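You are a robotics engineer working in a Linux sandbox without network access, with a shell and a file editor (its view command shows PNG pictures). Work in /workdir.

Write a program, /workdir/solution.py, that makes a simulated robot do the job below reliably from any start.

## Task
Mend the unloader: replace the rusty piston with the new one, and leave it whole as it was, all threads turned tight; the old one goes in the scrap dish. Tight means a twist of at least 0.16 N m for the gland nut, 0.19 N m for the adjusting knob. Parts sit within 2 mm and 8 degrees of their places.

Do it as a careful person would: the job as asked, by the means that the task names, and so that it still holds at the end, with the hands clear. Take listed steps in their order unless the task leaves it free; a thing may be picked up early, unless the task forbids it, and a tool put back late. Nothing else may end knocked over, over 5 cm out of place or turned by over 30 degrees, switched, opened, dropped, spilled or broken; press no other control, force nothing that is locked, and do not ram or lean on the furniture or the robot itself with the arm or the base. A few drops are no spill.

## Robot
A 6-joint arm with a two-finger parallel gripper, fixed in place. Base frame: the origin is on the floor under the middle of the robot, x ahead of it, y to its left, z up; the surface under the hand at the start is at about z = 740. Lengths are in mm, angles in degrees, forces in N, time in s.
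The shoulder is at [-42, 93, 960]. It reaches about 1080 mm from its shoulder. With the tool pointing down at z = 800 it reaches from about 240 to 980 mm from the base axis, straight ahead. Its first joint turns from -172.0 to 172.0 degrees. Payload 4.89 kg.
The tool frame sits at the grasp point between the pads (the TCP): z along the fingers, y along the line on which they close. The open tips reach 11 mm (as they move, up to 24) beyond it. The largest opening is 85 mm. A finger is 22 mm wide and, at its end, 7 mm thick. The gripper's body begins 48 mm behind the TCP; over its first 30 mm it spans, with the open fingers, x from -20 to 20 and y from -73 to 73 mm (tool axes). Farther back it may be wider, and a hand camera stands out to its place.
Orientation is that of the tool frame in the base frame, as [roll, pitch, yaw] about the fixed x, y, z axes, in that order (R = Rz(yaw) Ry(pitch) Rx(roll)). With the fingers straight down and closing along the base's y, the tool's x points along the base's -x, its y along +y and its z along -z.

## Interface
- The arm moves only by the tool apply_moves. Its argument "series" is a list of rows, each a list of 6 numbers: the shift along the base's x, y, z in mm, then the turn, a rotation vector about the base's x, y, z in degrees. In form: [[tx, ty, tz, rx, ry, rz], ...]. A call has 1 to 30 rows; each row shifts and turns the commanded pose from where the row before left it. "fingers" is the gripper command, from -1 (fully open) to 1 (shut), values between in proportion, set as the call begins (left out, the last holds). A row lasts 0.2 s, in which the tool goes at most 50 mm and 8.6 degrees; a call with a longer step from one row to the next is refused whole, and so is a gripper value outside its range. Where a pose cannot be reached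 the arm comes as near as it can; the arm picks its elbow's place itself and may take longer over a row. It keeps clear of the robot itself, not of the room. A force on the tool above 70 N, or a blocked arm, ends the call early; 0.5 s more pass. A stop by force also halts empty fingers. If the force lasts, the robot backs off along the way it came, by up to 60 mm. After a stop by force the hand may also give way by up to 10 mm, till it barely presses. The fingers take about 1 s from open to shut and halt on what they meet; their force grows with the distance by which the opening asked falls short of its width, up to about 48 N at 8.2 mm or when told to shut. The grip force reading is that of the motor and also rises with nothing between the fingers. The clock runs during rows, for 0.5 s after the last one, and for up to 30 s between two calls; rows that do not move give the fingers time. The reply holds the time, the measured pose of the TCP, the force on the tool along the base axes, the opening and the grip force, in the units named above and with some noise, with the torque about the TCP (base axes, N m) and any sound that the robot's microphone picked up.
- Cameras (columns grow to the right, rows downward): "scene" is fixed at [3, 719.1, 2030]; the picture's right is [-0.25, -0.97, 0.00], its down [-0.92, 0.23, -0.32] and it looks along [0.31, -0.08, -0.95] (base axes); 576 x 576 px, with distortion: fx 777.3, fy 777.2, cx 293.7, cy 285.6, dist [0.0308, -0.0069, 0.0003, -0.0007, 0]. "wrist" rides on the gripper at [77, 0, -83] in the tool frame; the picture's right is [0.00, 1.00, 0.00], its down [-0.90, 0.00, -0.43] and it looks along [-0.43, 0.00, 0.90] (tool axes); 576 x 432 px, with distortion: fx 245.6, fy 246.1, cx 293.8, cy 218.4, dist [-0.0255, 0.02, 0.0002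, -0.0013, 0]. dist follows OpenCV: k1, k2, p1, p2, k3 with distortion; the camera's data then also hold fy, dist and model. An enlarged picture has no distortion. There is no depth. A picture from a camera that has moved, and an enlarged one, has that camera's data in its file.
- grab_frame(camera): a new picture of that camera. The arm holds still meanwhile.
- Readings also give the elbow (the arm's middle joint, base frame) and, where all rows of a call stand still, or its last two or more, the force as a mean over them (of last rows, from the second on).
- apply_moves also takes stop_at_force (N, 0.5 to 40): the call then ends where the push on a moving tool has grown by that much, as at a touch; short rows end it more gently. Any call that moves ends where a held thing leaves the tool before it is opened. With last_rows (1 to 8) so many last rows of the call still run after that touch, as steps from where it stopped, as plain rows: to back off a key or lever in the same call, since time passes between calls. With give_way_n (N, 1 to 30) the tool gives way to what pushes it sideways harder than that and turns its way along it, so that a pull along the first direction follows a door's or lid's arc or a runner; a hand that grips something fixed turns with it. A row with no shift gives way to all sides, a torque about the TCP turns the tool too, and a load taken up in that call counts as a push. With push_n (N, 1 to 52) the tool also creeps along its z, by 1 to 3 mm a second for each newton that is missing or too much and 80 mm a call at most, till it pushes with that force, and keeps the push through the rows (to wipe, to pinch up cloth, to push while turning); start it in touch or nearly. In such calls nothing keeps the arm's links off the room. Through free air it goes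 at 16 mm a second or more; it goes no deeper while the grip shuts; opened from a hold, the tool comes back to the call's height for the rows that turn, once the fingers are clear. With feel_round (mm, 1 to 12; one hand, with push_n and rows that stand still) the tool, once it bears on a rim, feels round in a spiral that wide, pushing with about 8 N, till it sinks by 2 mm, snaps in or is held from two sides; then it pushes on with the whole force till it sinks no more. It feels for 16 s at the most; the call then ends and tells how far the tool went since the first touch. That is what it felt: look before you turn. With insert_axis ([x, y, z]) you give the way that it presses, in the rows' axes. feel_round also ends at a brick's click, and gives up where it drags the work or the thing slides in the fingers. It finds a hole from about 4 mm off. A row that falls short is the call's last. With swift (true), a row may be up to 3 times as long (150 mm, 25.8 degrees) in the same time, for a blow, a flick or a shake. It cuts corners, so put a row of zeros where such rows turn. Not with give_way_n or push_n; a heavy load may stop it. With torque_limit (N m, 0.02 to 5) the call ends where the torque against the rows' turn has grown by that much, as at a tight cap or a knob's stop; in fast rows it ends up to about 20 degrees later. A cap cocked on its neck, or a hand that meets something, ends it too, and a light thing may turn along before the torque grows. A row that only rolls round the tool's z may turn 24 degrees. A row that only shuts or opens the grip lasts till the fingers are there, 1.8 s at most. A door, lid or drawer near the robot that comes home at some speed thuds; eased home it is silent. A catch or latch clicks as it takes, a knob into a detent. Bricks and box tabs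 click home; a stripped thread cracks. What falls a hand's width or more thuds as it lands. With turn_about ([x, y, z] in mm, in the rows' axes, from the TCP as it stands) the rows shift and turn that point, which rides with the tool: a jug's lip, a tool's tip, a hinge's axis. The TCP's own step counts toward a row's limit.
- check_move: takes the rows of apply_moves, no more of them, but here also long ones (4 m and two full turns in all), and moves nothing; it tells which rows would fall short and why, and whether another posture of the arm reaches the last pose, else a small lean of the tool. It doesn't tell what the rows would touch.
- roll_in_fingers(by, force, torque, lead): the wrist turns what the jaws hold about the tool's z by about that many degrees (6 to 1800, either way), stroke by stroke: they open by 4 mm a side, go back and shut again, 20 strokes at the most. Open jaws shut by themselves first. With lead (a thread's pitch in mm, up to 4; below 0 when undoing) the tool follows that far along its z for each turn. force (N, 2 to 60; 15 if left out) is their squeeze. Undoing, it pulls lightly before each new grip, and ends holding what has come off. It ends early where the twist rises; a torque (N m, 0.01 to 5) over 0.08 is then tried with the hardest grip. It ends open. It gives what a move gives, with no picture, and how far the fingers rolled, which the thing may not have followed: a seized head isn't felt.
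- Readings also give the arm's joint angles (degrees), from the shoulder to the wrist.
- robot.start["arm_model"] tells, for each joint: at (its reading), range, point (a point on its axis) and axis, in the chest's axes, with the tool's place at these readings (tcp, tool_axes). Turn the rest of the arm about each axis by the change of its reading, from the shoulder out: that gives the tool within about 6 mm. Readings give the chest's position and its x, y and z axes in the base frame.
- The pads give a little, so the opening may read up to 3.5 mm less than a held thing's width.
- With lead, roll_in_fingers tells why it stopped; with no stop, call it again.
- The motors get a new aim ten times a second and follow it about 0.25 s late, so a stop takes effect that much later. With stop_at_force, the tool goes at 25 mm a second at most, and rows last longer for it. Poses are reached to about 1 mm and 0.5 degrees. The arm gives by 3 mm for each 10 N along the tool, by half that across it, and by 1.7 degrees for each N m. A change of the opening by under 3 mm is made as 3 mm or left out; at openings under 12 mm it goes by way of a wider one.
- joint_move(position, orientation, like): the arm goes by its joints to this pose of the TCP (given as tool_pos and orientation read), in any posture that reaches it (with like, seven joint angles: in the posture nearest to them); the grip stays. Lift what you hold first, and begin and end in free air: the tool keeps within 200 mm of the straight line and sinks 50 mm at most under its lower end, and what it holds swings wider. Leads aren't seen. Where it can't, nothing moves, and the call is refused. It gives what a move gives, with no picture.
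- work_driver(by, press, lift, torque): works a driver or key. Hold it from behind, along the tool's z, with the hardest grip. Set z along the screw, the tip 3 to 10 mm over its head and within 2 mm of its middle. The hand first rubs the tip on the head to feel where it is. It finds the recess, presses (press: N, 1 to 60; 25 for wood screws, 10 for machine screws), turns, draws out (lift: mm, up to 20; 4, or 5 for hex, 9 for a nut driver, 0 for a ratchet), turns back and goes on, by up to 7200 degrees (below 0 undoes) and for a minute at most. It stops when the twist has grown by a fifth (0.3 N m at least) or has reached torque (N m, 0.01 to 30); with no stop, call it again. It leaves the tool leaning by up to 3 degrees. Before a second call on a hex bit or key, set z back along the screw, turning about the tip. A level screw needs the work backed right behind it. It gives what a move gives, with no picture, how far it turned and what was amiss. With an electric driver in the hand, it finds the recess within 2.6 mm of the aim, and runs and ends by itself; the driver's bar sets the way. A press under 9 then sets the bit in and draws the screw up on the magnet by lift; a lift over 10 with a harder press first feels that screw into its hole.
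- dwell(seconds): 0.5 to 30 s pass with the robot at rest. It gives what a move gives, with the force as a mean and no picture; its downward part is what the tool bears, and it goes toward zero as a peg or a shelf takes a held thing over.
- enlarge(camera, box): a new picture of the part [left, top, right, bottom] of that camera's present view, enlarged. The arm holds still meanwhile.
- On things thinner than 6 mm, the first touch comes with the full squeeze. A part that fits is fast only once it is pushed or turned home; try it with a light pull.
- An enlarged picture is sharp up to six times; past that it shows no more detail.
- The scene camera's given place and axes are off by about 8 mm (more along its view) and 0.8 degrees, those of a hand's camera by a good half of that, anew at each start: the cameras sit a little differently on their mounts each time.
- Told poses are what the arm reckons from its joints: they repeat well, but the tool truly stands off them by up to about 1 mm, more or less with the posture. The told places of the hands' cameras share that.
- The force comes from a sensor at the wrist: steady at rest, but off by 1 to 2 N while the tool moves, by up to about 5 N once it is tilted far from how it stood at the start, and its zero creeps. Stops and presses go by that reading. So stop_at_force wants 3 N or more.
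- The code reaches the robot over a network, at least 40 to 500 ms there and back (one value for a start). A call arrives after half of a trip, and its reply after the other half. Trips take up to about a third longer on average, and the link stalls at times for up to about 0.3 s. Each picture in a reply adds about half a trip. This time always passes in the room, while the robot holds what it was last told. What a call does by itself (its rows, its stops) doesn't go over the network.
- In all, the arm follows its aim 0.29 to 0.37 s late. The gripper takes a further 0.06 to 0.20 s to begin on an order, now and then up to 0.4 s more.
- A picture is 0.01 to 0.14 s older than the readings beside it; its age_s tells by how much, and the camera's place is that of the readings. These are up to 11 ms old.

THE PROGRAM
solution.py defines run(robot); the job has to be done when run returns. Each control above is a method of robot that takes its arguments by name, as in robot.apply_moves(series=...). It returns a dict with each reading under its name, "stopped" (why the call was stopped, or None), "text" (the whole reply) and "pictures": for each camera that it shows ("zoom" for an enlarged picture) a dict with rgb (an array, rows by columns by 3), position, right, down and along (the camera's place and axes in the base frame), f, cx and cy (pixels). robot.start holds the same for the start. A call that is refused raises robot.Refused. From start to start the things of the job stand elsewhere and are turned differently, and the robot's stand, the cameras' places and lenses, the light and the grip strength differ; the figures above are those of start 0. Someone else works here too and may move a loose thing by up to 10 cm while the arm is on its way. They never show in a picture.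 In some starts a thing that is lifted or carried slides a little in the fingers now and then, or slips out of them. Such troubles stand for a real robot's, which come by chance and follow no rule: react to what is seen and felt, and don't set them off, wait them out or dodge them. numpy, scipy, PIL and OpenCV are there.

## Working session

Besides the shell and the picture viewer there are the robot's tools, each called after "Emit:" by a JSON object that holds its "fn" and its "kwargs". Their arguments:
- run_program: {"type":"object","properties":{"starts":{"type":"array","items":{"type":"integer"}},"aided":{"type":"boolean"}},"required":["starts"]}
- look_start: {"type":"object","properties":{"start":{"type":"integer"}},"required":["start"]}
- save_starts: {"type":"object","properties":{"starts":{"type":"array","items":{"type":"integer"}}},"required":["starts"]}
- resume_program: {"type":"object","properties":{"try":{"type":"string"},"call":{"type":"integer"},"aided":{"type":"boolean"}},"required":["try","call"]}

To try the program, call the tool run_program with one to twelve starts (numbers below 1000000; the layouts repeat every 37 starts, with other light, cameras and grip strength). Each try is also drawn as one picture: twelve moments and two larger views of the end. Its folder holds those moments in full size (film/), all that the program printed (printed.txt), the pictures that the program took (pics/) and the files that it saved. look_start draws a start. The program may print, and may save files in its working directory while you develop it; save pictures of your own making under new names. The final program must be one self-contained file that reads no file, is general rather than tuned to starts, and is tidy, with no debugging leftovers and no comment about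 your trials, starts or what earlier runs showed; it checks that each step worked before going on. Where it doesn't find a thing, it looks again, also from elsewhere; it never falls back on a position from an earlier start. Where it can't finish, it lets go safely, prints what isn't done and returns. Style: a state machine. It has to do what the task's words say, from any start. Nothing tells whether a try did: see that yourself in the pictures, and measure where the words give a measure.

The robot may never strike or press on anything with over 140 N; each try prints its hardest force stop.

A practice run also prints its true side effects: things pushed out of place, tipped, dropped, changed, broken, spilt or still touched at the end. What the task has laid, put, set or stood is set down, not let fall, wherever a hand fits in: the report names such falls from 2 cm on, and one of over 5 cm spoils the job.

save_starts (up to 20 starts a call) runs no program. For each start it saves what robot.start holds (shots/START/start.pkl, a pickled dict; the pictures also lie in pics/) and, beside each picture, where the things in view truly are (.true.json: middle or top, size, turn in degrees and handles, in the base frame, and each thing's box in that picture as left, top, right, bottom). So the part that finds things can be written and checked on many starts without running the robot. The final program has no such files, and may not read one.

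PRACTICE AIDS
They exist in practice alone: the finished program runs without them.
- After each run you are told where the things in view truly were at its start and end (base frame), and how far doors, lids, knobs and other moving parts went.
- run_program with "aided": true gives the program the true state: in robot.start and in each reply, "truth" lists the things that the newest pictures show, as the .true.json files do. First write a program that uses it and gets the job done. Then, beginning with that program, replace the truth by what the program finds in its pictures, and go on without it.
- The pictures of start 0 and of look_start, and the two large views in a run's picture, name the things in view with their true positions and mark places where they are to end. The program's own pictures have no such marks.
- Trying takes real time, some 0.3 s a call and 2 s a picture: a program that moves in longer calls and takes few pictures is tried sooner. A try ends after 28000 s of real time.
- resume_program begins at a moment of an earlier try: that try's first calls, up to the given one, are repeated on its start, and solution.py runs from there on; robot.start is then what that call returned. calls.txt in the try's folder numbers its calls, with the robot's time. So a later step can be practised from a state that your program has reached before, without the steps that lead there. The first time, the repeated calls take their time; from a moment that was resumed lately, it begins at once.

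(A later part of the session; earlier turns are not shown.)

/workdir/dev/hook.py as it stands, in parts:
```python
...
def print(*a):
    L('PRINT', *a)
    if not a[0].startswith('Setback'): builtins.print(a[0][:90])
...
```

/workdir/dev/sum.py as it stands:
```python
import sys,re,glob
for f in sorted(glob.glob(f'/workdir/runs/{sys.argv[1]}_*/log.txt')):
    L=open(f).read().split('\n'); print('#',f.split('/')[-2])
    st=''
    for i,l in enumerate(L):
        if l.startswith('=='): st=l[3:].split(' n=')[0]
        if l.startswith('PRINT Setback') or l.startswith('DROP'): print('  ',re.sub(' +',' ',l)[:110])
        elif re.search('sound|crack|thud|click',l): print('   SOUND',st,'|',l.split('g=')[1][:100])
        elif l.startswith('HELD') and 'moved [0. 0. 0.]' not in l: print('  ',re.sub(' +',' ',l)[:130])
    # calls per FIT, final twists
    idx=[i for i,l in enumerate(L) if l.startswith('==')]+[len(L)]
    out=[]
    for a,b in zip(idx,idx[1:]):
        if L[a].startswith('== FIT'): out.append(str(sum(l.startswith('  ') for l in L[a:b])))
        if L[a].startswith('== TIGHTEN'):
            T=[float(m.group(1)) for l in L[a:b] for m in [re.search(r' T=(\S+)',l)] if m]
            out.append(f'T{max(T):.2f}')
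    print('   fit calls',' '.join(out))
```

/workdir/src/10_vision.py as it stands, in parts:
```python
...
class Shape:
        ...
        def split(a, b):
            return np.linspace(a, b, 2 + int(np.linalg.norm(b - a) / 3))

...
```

```bash
cd /workdir; python3 dev/sum.py 027; cat dev/lg.sh; cat dev/hook.py
```

```text
# 027_start0
   SOUND PARK park the adjusting knob | 0.0 heard: thud
   DROP park the adjusting knob GOAL [ -64.5 -153.5 237.2]
   PRINT Setback in PARK: it slipped out of the fingers.
   PRINT Setback in PICK: the adjusting knob is not where it was.
   PRINT Setback in PICK: the adjusting knob is not where it was.
   PRINT Setback in PICK: the fingers did not close on the adjusting knob.
   HELD 205 adjusting knob moved [0. 0. 4.1] mid=[299.5 754.6 987.3] lean=106 err=[-0.5 3.6 0.3] tilt=107
   HELD 209 adjusting knob moved [-25.8 -39.5 -1.4] mid=[384.7 497.4 816.6] lean=14 err=[-13.3 -20.6 -4.4] tilt=16
   HELD 236 adjusting knob moved [0. 0. 6.1] mid=[397.3 517.8 992.1] lean=105 err=[2.3 0.8 0.1] tilt=105
   PRINT Setback in PARK: the top washer did not come down on the bench.
   DROP park the valve spring LIFT [ -0.5 0.2 188.8]
   PRINT Setback in LIFT: it slipped out of the fingers.
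   DROP park the lower washer LIFT [ 0.1 0. 168.6]
   PRINT Setback in LIFT: it slipped out of the fingers.
   DROP park the gland nut LIFT [ 0.2 0. 166.8]
   PRINT Setback in LIFT: it slipped out of the fingers.
   PRINT Setback in PARK: the gland nut did not come down on the bench.
   fit calls 
# 027_start18
   DROP park the top washer LIFT [ -0.2 0.2 191.6]
   PRINT Setback in LIFT: it slipped out of the fingers.
   DROP park the gland nut LIFT [ 0.1 -0.1 193.2]
   PRINT Setback in LIFT: it slipped out of the fingers.
   PRINT Setback in LIFT: it slipped out of the fingers.
   DROP scrap the rusty piston LIFT [ -4.1 -6.9 200.7]
   PRINT Setback in LIFT: it slipped out of the fingers.
   DROP fit the new piston GOAL [ 10.5 -27.1 194.1]
   PRINT Setback in FIT: it slipped out of the fingers.
   PRINT Setback in PICK: the arm did not get where it was sent.
   PRINT Setback in PICK: the new piston is not where it was.
   PRINT Setback in PICK: the new piston is not where it was.
   PRINT Setback in PICK: the new piston is not where it was.
   PRINT Setback in PICK: the new piston is not where it was.
   fit calls 5
# 027_start19
   SOUND PARK park the top washer | 0.1 heard: thud
   DROP park the top washer GOAL [-96. -50.8 194.8]
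   PRINT Setback in PARK: it slipped out of the fingers.
   DROP park the gland nut LIFT [ -0.2 0.1 173.3]
   PRINT Setback in LIFT: it slipped out of the fingers.
   DROP scrap the rusty piston LIFT [ -4.1 -7. 195.9]
   PRINT Setback in LIFT: it slipped out of the fingers.
   SOUND LIFT fit the gland nut | 0.0 heard: thud
   DROP fit the gland nut LIFT [-176.1 -212.3 197. ]
   PRINT Setback in LIFT: it slipped out of the fingers.
   SOUND LIFT fit the lower washer | 0.1 heard: thud
   DROP fit the lower washer LIFT [-164.3 -140.2 122.9]
   PRINT Setback in LIFT: it slipped out of the fingers.
   SOUND FIT fit the valve spring | 0.0 heard: thud, thud
   DROP fit the valve spring GOAL [-10.6 -29.4 200. ]
   PRINT Setback in FIT: it slipped out of the fingers.
   PRINT Setback in PICK: the fingers were blocked on the way to the valve spring.
   PRINT Setback in PICK: the fingers were blocked on the way to the valve spring.
   HELD 602 valve spring moved [0. 0. 3.] mid=[672.1 506.8 928.6] lean=78 err=[-0.9 0.8 15.6] tilt=90
   HELD 606 valve spring moved [0. 0. 4.] mid=[385.7 614.4 791.8] lean=0 err=[ -8.3 -12.6 6.8] tilt=168
   SOUND LIFT fit the top washer | 0.1 heard: thud
   DROP fit the top washer LIFT [-141.1 -80.1 149.4]
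   PRINT Setback in LIFT: it slipped out of the fingers.
   DROP fit the adjusting knob GOAL [-30.6 3.1 237.6]
   PRINT Setback in FIT: it slipped out of the fingers.
   fit calls 12 7 T0.27 11 4 11 11 4 7 T0.32
# 027_start2
   DROP park the top washer LIFT [ -0.4 0.3 190.5]
   PRINT Setback in LIFT: it slipped out of the fingers.
   DROP scrap the rusty piston LIFT [ -4.1 -7.6 196.1]
   PRINT Setback in LIFT: it slipped out of the fingers.
   DROP fit the new piston LIFT [ 39.6 -135.4 155. ]
   PRINT Setback in LIFT: it slipped out of the fingers.
   SOUND LIFT fit the lower washer | 0.1 heard: thud
   DROP fit the lower washer LIFT [-163.7 -152.4 166.9]
   PRINT Setback in LIFT: it slipped out of the fingers.
   fit calls 12 7 T0.26 11 11 11 8 T0.31
# 027_start3
   DROP park the adjusting knob LIFT [ 0.5 -0.2 200.8]
   PRINT Setback in LIFT: it slipped out of the fingers.
   HELD 144 top washer moved [0. 0. 3.1] mid=[ 678.8 -505.3 918.7] lean=0 err=[-2.2 0.7 2.7] tilt=0
   HELD 148 top washer moved [ 3.2 -1.5 -4.9] mid=[ 782. -334.8 772. ] lean=2 err=[ 0. -0.8 -2. ] tilt=0
   DROP park the valve spring LIFT [ -0.1 -0.3 184.4]
   PRINT Setback in LIFT: it slipped out of the fingers.
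   SOUND LIFT fit the valve spring | 0.2 heard: thud
   DROP fit the valve spring LIFT [-68.9 112.9 165.1]
   PRINT Setback in LIFT: it slipped out of the fingers.
   HELD 475 valve spring moved [0. 0. 2.] mid=[ 612.3 -367.9 788. ] lean=0 err=[0.3 0.1 0. ] tilt=180
   fit calls 12 7 T0.29 11 11 11 7 T0.30
# 027_start6
   DROP park the adjusting knob LIFT [ 0.4 -0. 221.4]
   PRINT Setback in LIFT: it slipped out of the fingers.
   DROP park the top washer LIFT [ 0.1 -0.1 190.3]
   PRINT Setback in LIFT: it slipped out of the fingers.
   DROP park the lower washer LIFT [ 0.2 0.1 192.3]
   PRINT Setback in LIFT: it slipped out of the fingers.
   DROP fit the new piston LIFT [-134.7 -39.8 179.5]
   PRINT Setback in LIFT: it slipped out of the fingers.
   SOUND FIT fit the gland nut | 0.1 heard: thud
   DROP fit the gland nut GOAL [-39.3 -45.4 202.7]
   PRINT Setback in FIT: it slipped out of the fingers.
   PRINT Setback in PICK: the fingers were blocked on the way to the gland nut.
   PRINT Setback in PICK: the fingers were blocked on the way to the gland nut.
   PRINT Setback in PICK: the fingers were blocked on the way to the gland nut.
   PRINT Setback in PICK: the fingers were blocked on the way to the gland nut.
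   PRINT Setback in PICK: the gland nut is not where it was.
   PRINT Setback in PICK: the fingers were blocked on the way to the gland nut.
   PRINT Setback in PICK: the fingers were blocked on the way to the gland nut.
   PRINT Setback in PICK: the gland nut is not where it was.
   fit calls 12 4
#!/bin/bash
# lg.sh run pattern nlines [all]
if [ -z "$4" ]; then grep -v '^  [0-9]' /workdir/runs/$1/log.txt; else cat /workdir/runs/$1/log.txt; fi | grep -m1 -A$3 -- "$2" | sed 's/array(//g; s/  */ /g' | cut -c1-${W:-170}


# ======== DEV ========
import pickle, time as _time, builtins, traceback
_log = open('log.txt', 'w')
def L(*a): builtins.print(*a, file=_log, flush=True)
def print(*a):
    L('PRINT', *a)
    if not a[0].startswith('Setback'): builtins.print(a[0][:90])
np.set_printoptions(precision=1, suppress=True, linewidth=200)
NAMES = {'top washer': 'spring washer', 'lower washer': 'spring washer'}
class Spy:
    def __init__(s, robot):
        s.r = robot; s.start = robot.start; s.Refused = robot.Refused; s.n = 0; s.pics = []; s.truth = robot.start.get('truth', []); s.job = None; s.state = ''; s.t = 0
    def __getattr__(s, name):
        def call(**k):
            r = getattr(s.r, name)(**k); s.n += 1
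            if name == 'apply_moves':
                s.t = r['time']
                ex = [l for l in r['text'].split('\n') if not l.startswith(('time', 'tool_pos', 'orientation', 'contact_force', 'torque:', 'gripper_', 'joint', 'elbow', 'chest', 'mean force'))]
                L(f"  {s.n} {r['time']} n={len(k['series'])} p={r['tool_pos']} o={r['orientation']} F={r.get('mean force', r['contact_force'])} T={r['torque'][2]} w={r['gripper_width']} g={r['gripper_force']}", ' | '.join(ex).replace('the force on the tool changed by as much as was asked; the commanded pose now lies on the row\'s line, as far along as the tool got', 'FORCE')[:160])
            elif name == 'check_move':
                if r.get('would fall short'): L('  check', s.n, r['would fall short'], r['text'][:140])
            elif r.get('pictures'):
                s.truth = r.get('truth', [])
                a = s.job.arm
                s.pics.append((dict(tag=s.state + ' ' + (s.job.part.name if s.job.steps else ''), n=s.n, p=a.reading['tool_pos'], o=a.reading['orientation'], truth=s.truth, mount=np.array(a.mount), valve=s.job.site.valve), r['pictures']))
            return r
        return call
def _truth(part, near):
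    c = [t for t in SPY.truth if t['name'] == NAMES.get(part.name, part.name)]
    return min(c, key=lambda t: np.linalg.norm(np.array(t['centre']) - near)) if c else None
def _cmp(part, pose):
    m = part.middle(pose); t = _truth(part, m)
    return f"mid={m} lean={pose.lean:.0f}" + (f" err={m - t['centre']} tilt={t['tilt']}" if t else ' notruth')
def _wrap(cls, name, after):
    f = getattr(cls, name)
    def g(self, *a, **k):
        t0 = _time.time(); r = f(self, *a, **k); after(self, a, r, _time.time() - t0); return r
    setattr(cls, name, g)
_wrap(Site, 'is_part', lambda s, a, r, t: L('SEE', SPY.n, a[0].name, bool(r), f'{a[1][0]:.2f}', _cmp(a[0], a[1][1])))
_wrap(Site, 'held_pose', lambda s, a, r, t: L('HELD', SPY.n, a[0].name, 'moved', r.foot - a[1].foot, _cmp(a[0], r)))
_wrap(Site, 'fit_resting', lambda s, a, r, t: L('REST', a[1], f'{t:.1f}s'))
_wrap(Site, 'fit_leaning', lambda s, a, r, t: L('LEAN', a[1], f'{t:.1f}s'))
_wrap(Bench, 'changes', lambda s, a, r, t: L('CHANGES', [p[:2] for p in r], 'truth', [(x['name'], x['centre'], x['tilt']) for x in SPY.truth if x['name'] == NAMES.get(SPY.job.part.name, SPY.job.part.name)]))
_wrap(Bench, 'find_dish', lambda s, a, r, t: L('DISH', r, [(x['top'], x['yaw']) for x in SPY.truth if x['name'] == 'scrap']))
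_wrap(Job, 'reachable', lambda s, a, r, t: L('PLAN', r[0], f'yaw-home={r[1] - s.arm.home(r[0]):.0f} tilt={r[2]:.1f}', r[3:]))
_wrap(Job, 'calibrate', lambda s, a, r, t: L('CAL', s.site.valve, np.round(s.arm.mount, 2).tolist()))
for _st in State:
    if _st is not State.DONE:
        def _mk(f, nm):
            def g(self):
                SPY.state = nm
                if nm != 'NEXT_STEP': L('==', nm, self.step if self.steps else '', f'n={SPY.n} t={SPY.t}')
                return f(self)
            return g
        setattr(Job, _st.name.lower(), _mk(getattr(Job, _st.name.lower()), _st.name))
#EXTRA
def run(robot):
    global SPY
    SPY = Spy(robot)
    try:
        SPY.job = Job(SPY); SPY.job.run()
    except Exception:
        L(traceback.format_exc()); builtins.print('CRASH', traceback.format_exc()[-400:])
    finally:
        pickle.dump(SPY.pics, open('pics.pkl', 'wb'))
```

View /workdir/runs/027_start0/film.png

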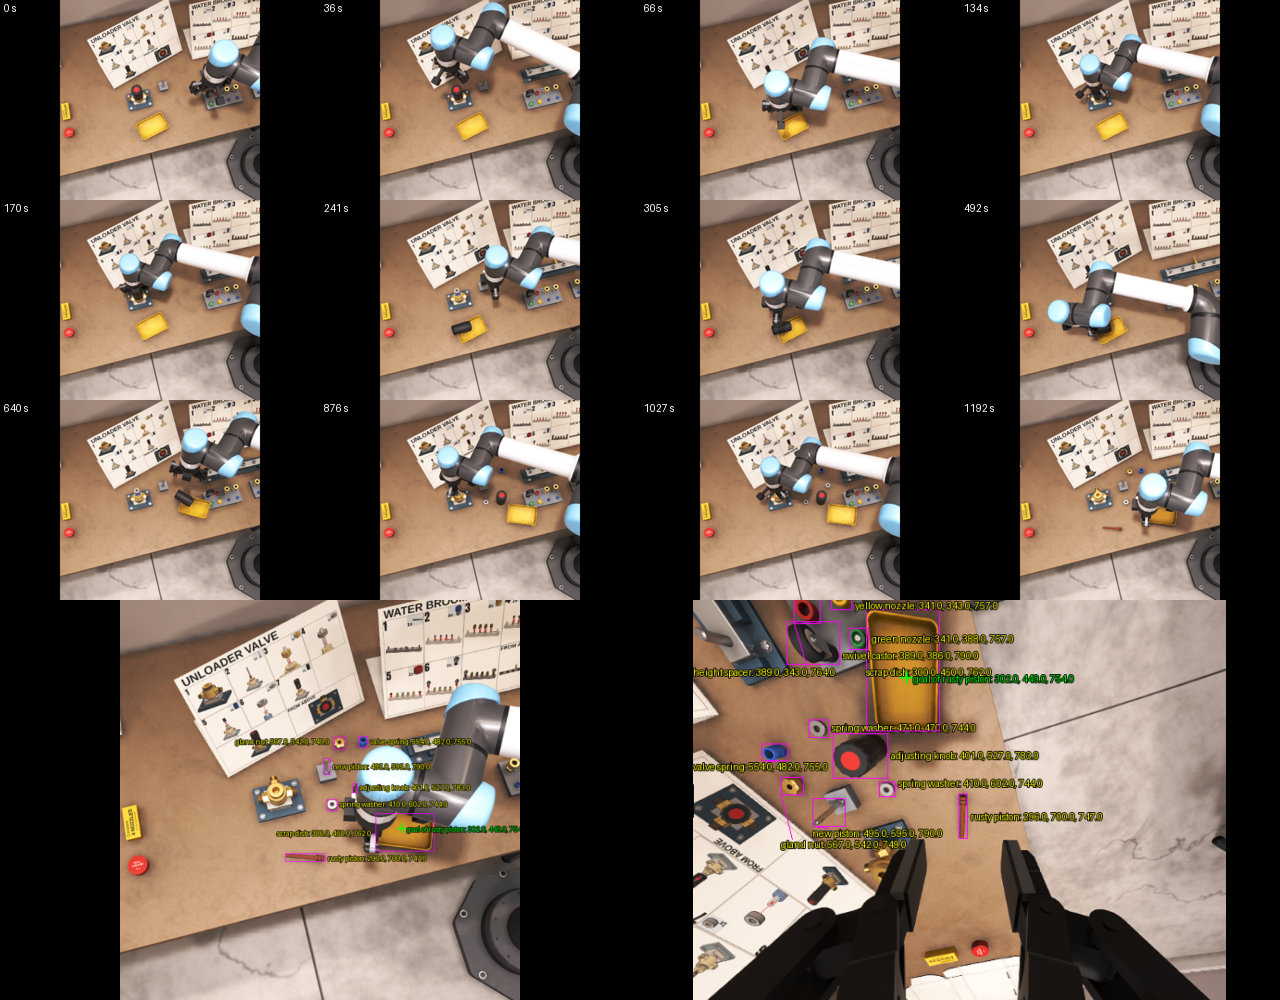

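```bash
cd /workdir; W=200 bash dev/lg.sh 027_start18 "DROP fit the new piston" 110
```

```text
DROP fit the new piston GOAL [ 10.5 -27.1 194.1]
PRINT Setback in FIT: it slipped out of the fingers.
== SEARCH fit the new piston n=341 t=775.1
REST [464.5 652.7 935.1] 6.4s
SEE 349 new piston True 0.26 mid=[487.1 631.2 780.5] lean=0 err=[-63.9 -19.8 33.5] tilt=92
LEAN [487.1 631.2 780.5] 42.7s
== PICK fit the new piston n=349 t=791.0
PLAN [472.8 641. 835. ] yaw-home=88 tilt=0.0 (31.0, np.float64(77.0), np.float64(873.2911045936364))
REST [479.9 636. 788.6] 1.1s
SEE 354 new piston True 0.19 mid=[451.7 625.8 747.4] lean=92 err=[-99.3 -25.2 0.4] tilt=92
== PICK fit the new piston n=354 t=829.2
PLAN [407.3 625.1 765.4] yaw-home=120 tilt=55.0 (24.0, np.float64(77.0), np.float64(795.4877543260233))
REST [451.7 625.8 747.4] 1.2s
SEE 359 new piston True 0.18 mid=[461. 647.9 747.4] lean=92 err=[-90. -3.1 0.4] tilt=92
== PICK fit the new piston n=359 t=843.3
PLAN [417. 654. 765.4] yaw-home=111 tilt=55.0 (24.0, np.float64(77.0), np.float64(795.3201196582668))
PRINT Setback in PICK: the arm did not get where it was sent.
== SEARCH fit the new piston n=366 t=862.0
REST [415.4 653.7 821.5] 6.4s
SEE 374 new piston False 0.18 mid=[421.3 631.6 780.4] lean=0 err=[-129.7 -19.4 33.4] tilt=92
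REST [464.5 652.7 935.1] 6.4s
SEE 382 new piston True 0.26 mid=[487.3 631.2 781.3] lean=0 err=[-63.7 -19.8 34.3] tilt=92
LEAN [487.3 631.2 781.3] 39.8s
== PICK fit the new piston n=382 t=895.3
PLAN [472.7 641.2 834.9] yaw-home=87 tilt=0.0 (31.0, np.float64(77.0), np.float64(873.1239663007528))
REST [480. 636. 788.5] 0.8s
SEE 387 new piston True 0.20 mid=[451.8 625.9 747.4] lean=92 err=[-99.2 -25.1 0.4] tilt=92
== PICK fit the new piston n=387 t=933.4
PLAN [407.4 625. 765.4] yaw-home=120 tilt=55.0 (24.0, np.float64(77.0), np.float64(795.4877543260233))
REST [451.8 625.9 747.4] 0.7s
SEE 392 new piston False 0.15 mid=[448.8 625.1 747.4] lean=92 err=[-102.2 -25.9 0.4] tilt=92
PRINT Setback in PICK: the new piston is not where it was.
== SEARCH fit the new piston n=395 t=954.7
REST [407.5 625.1 795.3] 6.8s
SEE 403 new piston False 0.16 mid=[421.5 630.9 777.1] lean=0 err=[-129.5 -20.1 30.1] tilt=92
REST [415.4 653.7 821.5] 6.0s
SEE 411 new piston True 0.18 mid=[421.6 631.3 779.6] lean=0 err=[-129.4 -19.7 32.6] tilt=92
LEAN [421.6 631.3 779.6] 39.1s
== PICK fit the new piston n=411 t=988.7
PLAN [430.7 629.7 829.9] yaw-home=1 tilt=0.0 (31.0, np.float64(77.0), np.float64(875.077833156267))
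REST [426. 630.5 789.1] 0.9s
SEE 416 new piston False 0.15 mid=[456.6 625.5 747.4] lean=92 err=[-94.4 -25.5 0.4] tilt=92
PRINT Setback in PICK: the new piston is not where it was.
== SEARCH fit the new piston n=419 t=1036.9
REST [430.9 629.9 874.8] 6.3s
SEE 427 new piston True 0.19 mid=[421.6 630.9 780.5] lean=0 err=[-129.4 -20.1 33.5] tilt=92
LEAN [421.6 630.9 780.5] 36.5s
== PICK fit the new piston n=427 t=1052.8
PLAN [411.9 638.8 829.6] yaw-home=-31 tilt=0.0 (31.0, np.float64(77.0), np.float64(874.6414439962567))
REST [416.6 635. 789. ] 1.7s
SEE 432 new piston False 0.16 mid=[432.1 675.4 755.4] lean=92 err=[-118.9 24.4 8.4] tilt=92
PRINT Setback in PICK: the new piston is not where it was.
== SEARCH fit the new piston n=435 t=1100.4
REST [412. 638.7 875.2] 6.5s
SEE 443 new piston True 0.19 mid=[421. 631.2 782.6] lean=0 err=[-130. -19.8 35.6] tilt=92
LEAN [421. 631.2 782.6] 32.2s
== PICK fit the new piston n=443 t=1115.6
PLAN [416.5 637. 830. ] yaw-home=29 tilt=0.0 (31.0, np.float64(77.0), np.float64(875.2634033466223))
REST [418.9 634. 789.1] 1.2s
SEE 448 new piston False 0.16 mid=[423.2 648.3 755.4] lean=92 err=[-127.8 -2.7 8.4] tilt=92
PRINT Setback in PICK: the new piston is not where it was.
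== SEARCH fit the new piston n=451 t=1163.0
REST [416.6 636.9 875.3] 4.6s
SEE 459 new piston True 0.18 mid=[421.2 631.1 783.3] lean=0 err=[-129.8 -19.9 36.3] tilt=92
LEAN [421.2 631.1 783.3] 36.9s
== PICK fit the new piston n=459 t=1178.1
PLAN [416.6 636.3 830.1] yaw-home=-61 tilt=0.0 (31.0, np.float64(77.0), np.float64(875.3301712426454))
REST [419.1 633.7 789.1] 1.0s
SEE 464 new piston True 0.19 mid=[435.6 674.9 747.4] lean=92 err=[-115.4 23.9 0.4] tilt=92
== PICK fit the new piston n=464 t=1216.5
PRINT Cannot go on: too many tries to fit the new piston.
== WITHDRAW fit the new piston n=464 t=1216.5
PRINT Not done: fit the new piston; fit the gland nut; fit the lower washer; fit the valve spring; fit the top washer; fit the adjusting knob.
```

View /workdir/runs/027_start18/film.png

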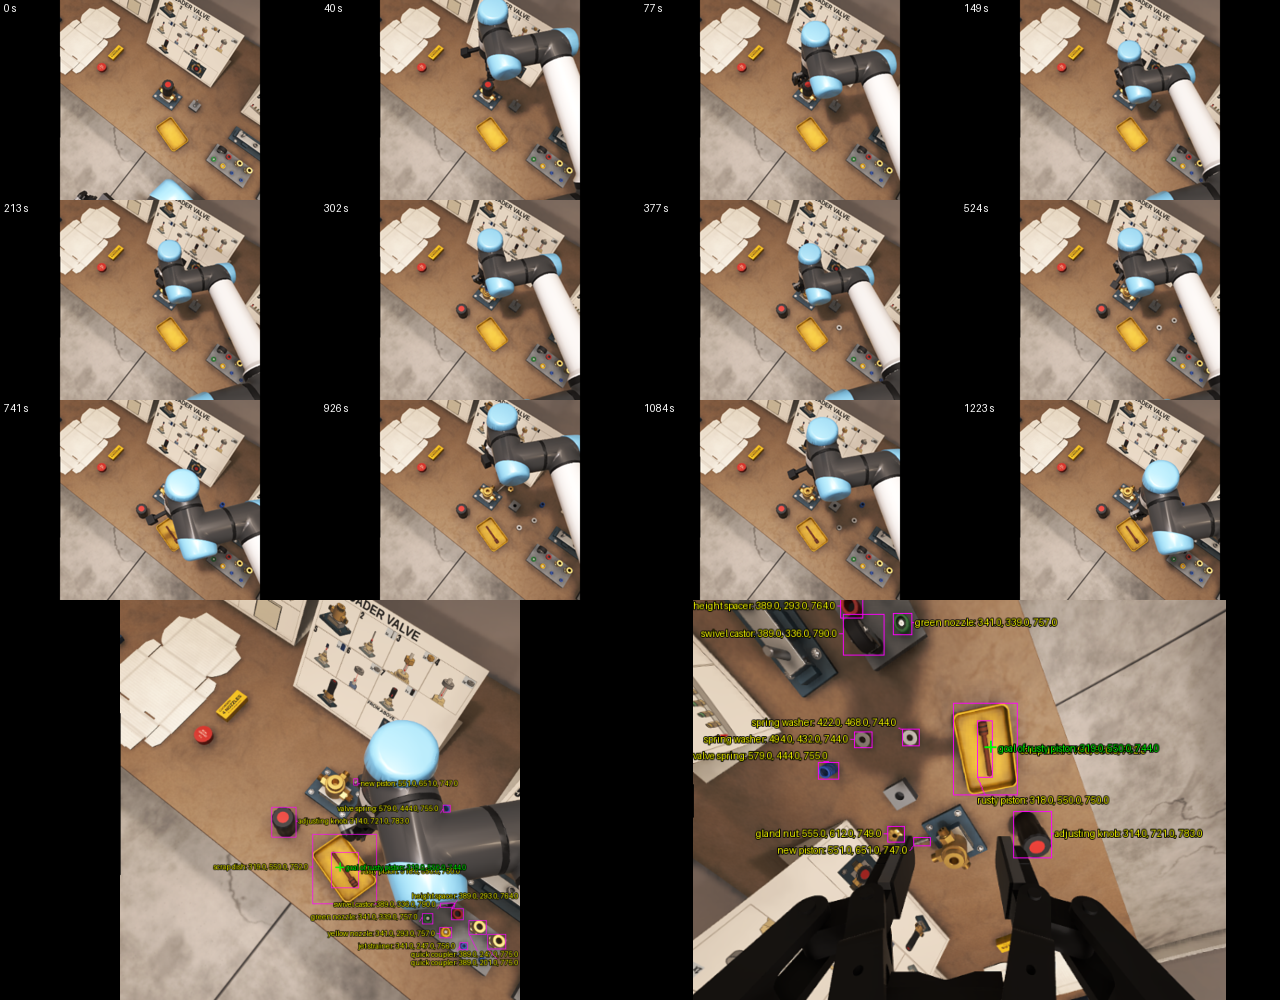

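```bash
cd /workdir; cat > dev/seestat.py <<'E'
import re,glob,sys,collections,numpy as np
D=collections.defaultdict(list)
for f in sorted(glob.glob('runs/0[2-9][0-9]_*/log.txt')):
    if int(f[5:8])<int(sys.argv[1]): continue
    st=''
    for l in open(f):
        if l.startswith('=='): st=l.split()[1]
        m=re.match(r'SEE (\d+) (.*) (True|False) (\S+) mid=\[(.*?)\] lean=(\S+)(?: err=\[(.*?)\])?',l)
        if m:
            e=np.linalg.norm([float(x) for x in m[7].split()]) if m[7] else 999
            z=float(m[5].split()[2]); lean=float(m[6])
            D[(m[2],'S' if st in('SEARCH','SURVEY','SCRAP','INSPECT') else 'C')].append((e<8,m[3]=='True',float(m[4]),z,lean,e,f[5:-8],m[1]))
for k in sorted(D):
    v=D[k]; t=sorted(x[2] for x in v if x[0]); 
    print(k,'true n',len(t),'min',t[:4],'med',t[len(t)//2] if t else None,'| rejected true',[(x[2],x[6]) for x in v if x[0] and not x[1]][:4])
    print('     false accepted',[(x[2],int(x[3]),int(x[4]),int(x[5]),x[6]) for x in v if not x[0] and x[1] and x[5]<900][:12])
E
python3 dev/seestat.py 22
```

```text
('adjusting knob', 'C') true n 140 min [0.16, 0.2, 0.21, 0.21] med 0.37 | rejected true [(0.36, '023_start11')]
     false accepted []
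('adjusting knob', 'S') true n 18 min [0.15, 0.2, 0.25, 0.25] med 0.35 | rejected true []
     false accepted [(0.17, 761, 88, 49, '025_start7'), (0.19, 765, 91, 15, '027_start0'), (0.16, 767, 88, 14, '027_start0')]
('gland nut', 'C') true n 128 min [0.19, 0.2, 0.23, 0.27] med 0.36 | rejected true [(0.19, '027_start6'), (0.2, '027_start6')]
     false accepted []
('gland nut', 'S') true n 49 min [0.31, 0.32, 0.33, 0.33] med 0.36 | rejected true []
     false accepted []
('lower washer', 'C') true n 115 min [0.25, 0.26, 0.26, 0.26] med 0.41 | rejected true []
     false accepted []
('lower washer', 'S') true n 17 min [0.28, 0.28, 0.28, 0.28] med 0.35 | rejected true []
     false accepted []
('new piston', 'C') true n 60 min [0.33, 0.34, 0.35, 0.35] med 0.39 | rejected true []
     false accepted [(0.19, 746, 92, 57, '023_start4'), (0.19, 747, 92, 102, '027_start18'), (0.18, 747, 92, 90, '027_start18'), (0.2, 747, 92, 102, '027_start18'), (0.19, 747, 92, 117, '027_start18')]
('new piston', 'S') true n 38 min [0.33, 0.33, 0.33, 0.35] med 0.39 | rejected true []
     false accepted [(0.27, 795, 0, 17, '023_start4'), (0.24, 795, 0, 17, '023_start4'), (0.29, 782, 155, 140, '023_start4'), (0.19, 795, 0, 18, '023_start4'), (0.18, 795, 0, 18, '023_start4'), (0.3, 782, 155, 140, '023_start4'), (0.18, 795, 0, 18, '023_start4'), (0.29, 782, 155, 140, '023_start4'), (0.26, 780, 0, 74, '027_start18'), (0.26, 781, 0, 75, '027_start18'), (0.18, 779, 0, 134, '027_start18'), (0.19, 780, 0, 135, '027_start18')]
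('rusty piston', 'C') true n 34 min [0.35, 0.35, 0.36, 0.39] med 0.53 | rejected true []
     false accepted [(0.32, 750, 92, 13, '023_start4')]
('rusty piston', 'S') true n 63 min [0.3, 0.34, 0.34, 0.35] med 0.42 | rejected true []
     false accepted [(0.35, 744, 94, 18, '023_start4')]
('top washer', 'C') true n 116 min [0.24, 0.28, 0.28, 0.29] med 0.42 | rejected true []
     false accepted []
('top washer', 'S') true n 23 min [0.3, 0.31, 0.31, 0.31] med 0.36 | rejected true []
     false accepted []
('valve spring', 'C') true n 120 min [0.33, 0.33, 0.34, 0.34] med 0.42 | rejected true []
     false accepted []
('valve spring', 'S') true n 19 min [0.36, 0.36, 0.36, 0.36] med 0.41 | rejected true []
     false accepted []
```

```bash
cd /workdir; W=200 bash dev/lg.sh 027_start6 "DROP fit the gland nut" 90
```

```text
DROP fit the gland nut GOAL [-39.3 -45.4 202.7]
PRINT Setback in FIT: it slipped out of the fingers.
== SEARCH fit the gland nut n=369 t=897.5
REST [ 590.5 -550.9 943.1] 10.5s
SEE 377 gland nut False 0.16 mid=[ 605.6 -543.2 762.1] lean=95 err=[ 3.6 150.8 8.1] tilt=90
REST [ 501.9 -633.5 749.9] 9.1s
SEE 385 gland nut False 0.03 mid=[ 530.3 -615.7 762.3] lean=88 err=[-71.7 78.3 8.3] tilt=90
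SEE 389 gland nut False 0.09 mid=[ 631.7 -505.4 847.1] lean=0 err=[ 29.7 188.6 93.1] tilt=90
DISH ([ 493.8, -397.5, 740.4]), 3) [([495.0, -397.0, 744.0], -180.0)]
CHANGES [[ 603.8, -693.5]), [1069.8, -527.5]), [ 473.8, -415.5]), [ 491.8, -383.5]), [ 657.8, -529.5]), [ 663.8, -393.5])] truth [('gland nut', [602.0, -694.0, 754.0], 90)]
REST [ 603.8 -693.5 740.4] 9.3s
SEE 407 gland nut True 0.37 mid=[ 601.9 -694.3 751.9] lean=90 err=[-0.1 -0.3 -2.1] tilt=90
== PICK fit the gland nut n=407 t=994.5
PLAN [ 604.4 -694.1 769.4] yaw-home=-125 tilt=0.0 (47.0, np.float64(12.0), np.float64(808.9874628881015))
REST [ 601.9 -694.3 755.9] 1.0s
SEE 412 gland nut True 0.30 mid=[ 602.5 -694.5 755.9] lean=90 err=[ 0.5 -0.5 1.9] tilt=90
PRINT Setback in PICK: the fingers were blocked on the way to the gland nut.
== SEARCH fit the gland nut n=417 t=1027.2
REST [ 605.3 -694.5 803.4] 8.4s
SEE 425 gland nut True 0.39 mid=[ 601.9 -694.2 751.3] lean=89 err=[-0.1 -0.2 -2.7] tilt=90
== PICK fit the gland nut n=425 t=1041.8
PLAN [ 604.4 -694.1 769.4] yaw-home=-125 tilt=0.0 (47.0, np.float64(12.0), np.float64(808.9874970057573))
REST [ 601.9 -694.2 755.9] 1.6s
SEE 431 gland nut True 0.29 mid=[ 602.6 -694.4 755.9] lean=90 err=[ 0.6 -0.4 1.9] tilt=90
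PRINT Setback in PICK: the fingers were blocked on the way to the gland nut.
== SEARCH fit the gland nut n=436 t=1079.8
REST [ 605.7 -694. 801.8] 8.4s
SEE 444 gland nut True 0.39 mid=[ 601.8 -694.3 752. ] lean=90 err=[-0.2 -0.3 -2. ] tilt=90
== PICK fit the gland nut n=444 t=1094.6
PLAN [ 604.2 -694.2 769.4] yaw-home=54 tilt=0.0 (47.0, np.float64(12.0), np.float64(808.9865716314663))
REST [ 601.8 -694.3 755.9] 0.9s
SEE 449 gland nut True 0.23 mid=[ 601.7 -694.1 755.9] lean=90 err=[-0.3 -0.1 1.9] tilt=90
PRINT Setback in PICK: the fingers were blocked on the way to the gland nut.
== SEARCH fit the gland nut n=454 t=1126.2
REST [ 604.2 -694.4 801.3] 8.9s
SEE 462 gland nut True 0.36 mid=[ 601.9 -694.4 752.3] lean=89 err=[-0.1 -0.4 -1.7] tilt=90
== PICK fit the gland nut n=462 t=1141.2
PLAN [ 604.4 -694.3 769.4] yaw-home=-126 tilt=0.0 (47.0, np.float64(12.0), np.float64(808.9870845549227))
REST [ 601.9 -694.4 755.9] 1.0s
SEE 467 gland nut True 0.28 mid=[ 602.9 -694.1 755.9] lean=90 err=[ 0.9 -0.1 1.9] tilt=90
PRINT Setback in PICK: the fingers were blocked on the way to the gland nut.
== SEARCH fit the gland nut n=472 t=1173.2
REST [ 605. -694.5 801.7] 8.7s
SEE 480 gland nut True 0.38 mid=[ 602. -694.3 751.8] lean=90 err=[-0. -0.3 -2.2] tilt=90
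== PICK fit the gland nut n=480 t=1188.0
PLAN [ 604.5 -694.1 769.4] yaw-home=55 tilt=0.0 (47.0, np.float64(12.0), np.float64(808.9874853287998))
REST [ 602. -694.3 755.9] 0.9s
SEE 485 gland nut False 0.19 mid=[ 601.5 -693.9 755.9] lean=90 err=[-0.5 0.1 1.9] tilt=90
PRINT Setback in PICK: the gland nut is not where it was.
== SEARCH fit the gland nut n=488 t=1216.8
REST [ 604.2 -694.6 809.2] 7.9s
SEE 496 gland nut True 0.38 mid=[ 602. -694.3 751.9] lean=90 err=[-0. -0.3 -2.1] tilt=90
== PICK fit the gland nut n=496 t=1231.9
PLAN [ 604.5 -694.2 769.4] yaw-home=-126 tilt=0.0 (47.0, np.float64(12.0), np.float64(808.9869614560315))
REST [ 602. -694.3 755.9] 1.0s
SEE 501 gland nut True 0.30 mid=[ 602.6 -694.5 755.9] lean=90 err=[ 0.6 -0.5 1.9] tilt=90
PRINT Setback in PICK: the fingers were blocked on the way to the gland nut.
== SEARCH fit the gland nut n=506 t=1263.0
REST [ 605.3 -694.2 800.2] 7.1s
SEE 514 gland nut True 0.36 mid=[ 601.8 -694.2 751.8] lean=89 err=[-0.2 -0.2 -2.2] tilt=90
== PICK fit the gland nut n=514 t=1277.8
PLAN [ 596.6 -694.5 767.8] yaw-home=-124 tilt=35.0 (47.0, np.float64(12.0), np.float64(811.3925301116244))
REST [ 601.8 -694.2 755.9] 1.2s
SEE 520 gland nut True 0.47 mid=[ 602.1 -694.3 755.9] lean=90 err=[ 0.1 -0.3 1.9] tilt=90
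PRINT Setback in PICK: the fingers were blocked on the way to the gland nut.
== SEARCH fit the gland nut n=525 t=1314.0
REST [ 596.2 -694.6 798. ] 7.3s
SEE 533 gland nut True 0.37 mid=[ 601.8 -694.1 752.1] lean=89 err=[-0.2 -0.1 -1.9] tilt=90
== PICK fit the gland nut n=533 t=1329.2
PLAN [ 604.3 -694. 769.4] yaw-home=54 tilt=0.0 (47.0, np.float64(12.0), np.float64(808.9870794536449))
REST [ 601.8 -694.1 755.9] 0.9s
SEE 538 gland nut False 0.20 mid=[ 601.1 -694.1 755.9] lean=90 err=[-0.9 -0.1 1.9] tilt=90
PRINT Setback in PICK: the gland nut is not where it was.
== SEARCH fit the gland nut n=541 t=1356.4
PRINT Cannot go on: the gland nut was not found.
== WITHDRAW fit the gland nut n=541 t=1356.4
PRINT Not done: fit the gland nut; fit the lower washer; fit the valve spring; fit the top washer; fit the adjusting knob.
```

View /workdir/runs/027_start6/film.png

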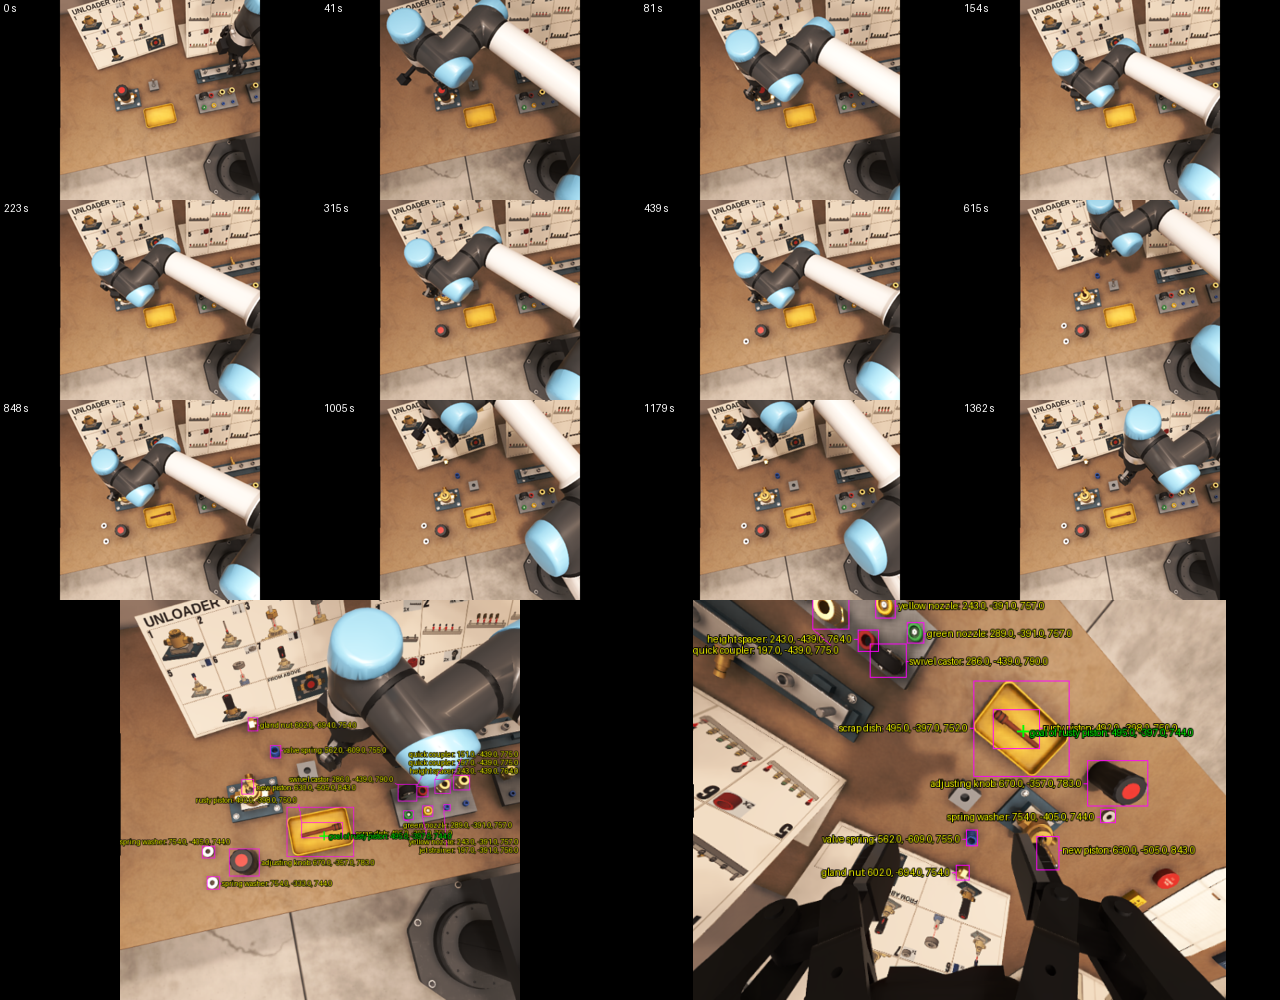

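```bash
cd /workdir; grep -c "^DISH" runs/02*_*/log.txt | awk -F: '{s+=$2} END{print s}'; grep -B3 "^DISH None" runs/02*_*/log.txt runs/01[5-9]*_*/log.txt | grep DISH | cut -c1-150 | head; cat dev/ed.py; cp -r src /tmp/src_027
```

```text
206
runs/027_start0/log.txt:DISH None [([302.0, 449.0, 754.0], 68.0)]
runs/027_start0/log.txt:DISH None [([302.0, 449.0, 754.0], 68.0)]
runs/027_start0/log.txt:DISH None [([302.0, 449.0, 754.0], 68.0)]
runs/027_start0/log.txt:DISH None [([302.0, 449.0, 754.0], 68.0)]
runs/027_start0/log.txt:DISH None [([302.0, 449.0, 754.0], 68.0)]
runs/027_start0/log.txt:DISH None [([302.0, 449.0, 754.0], 68.0)]
runs/027_start0/log.txt:DISH None [([302.0, 449.0, 754.0], 68.0)]
runs/027_start0/log.txt:DISH None [([302.0, 449.0, 754.0], 68.0)]
def sub(f,pairs):
    f='/workdir/'+f; s=open(f).read()
    for a,b in pairs:
        assert s.count(a)==1,(f,a,s.count(a))
        s=s.replace(a,b)
    open(f,'w').write(s)
```

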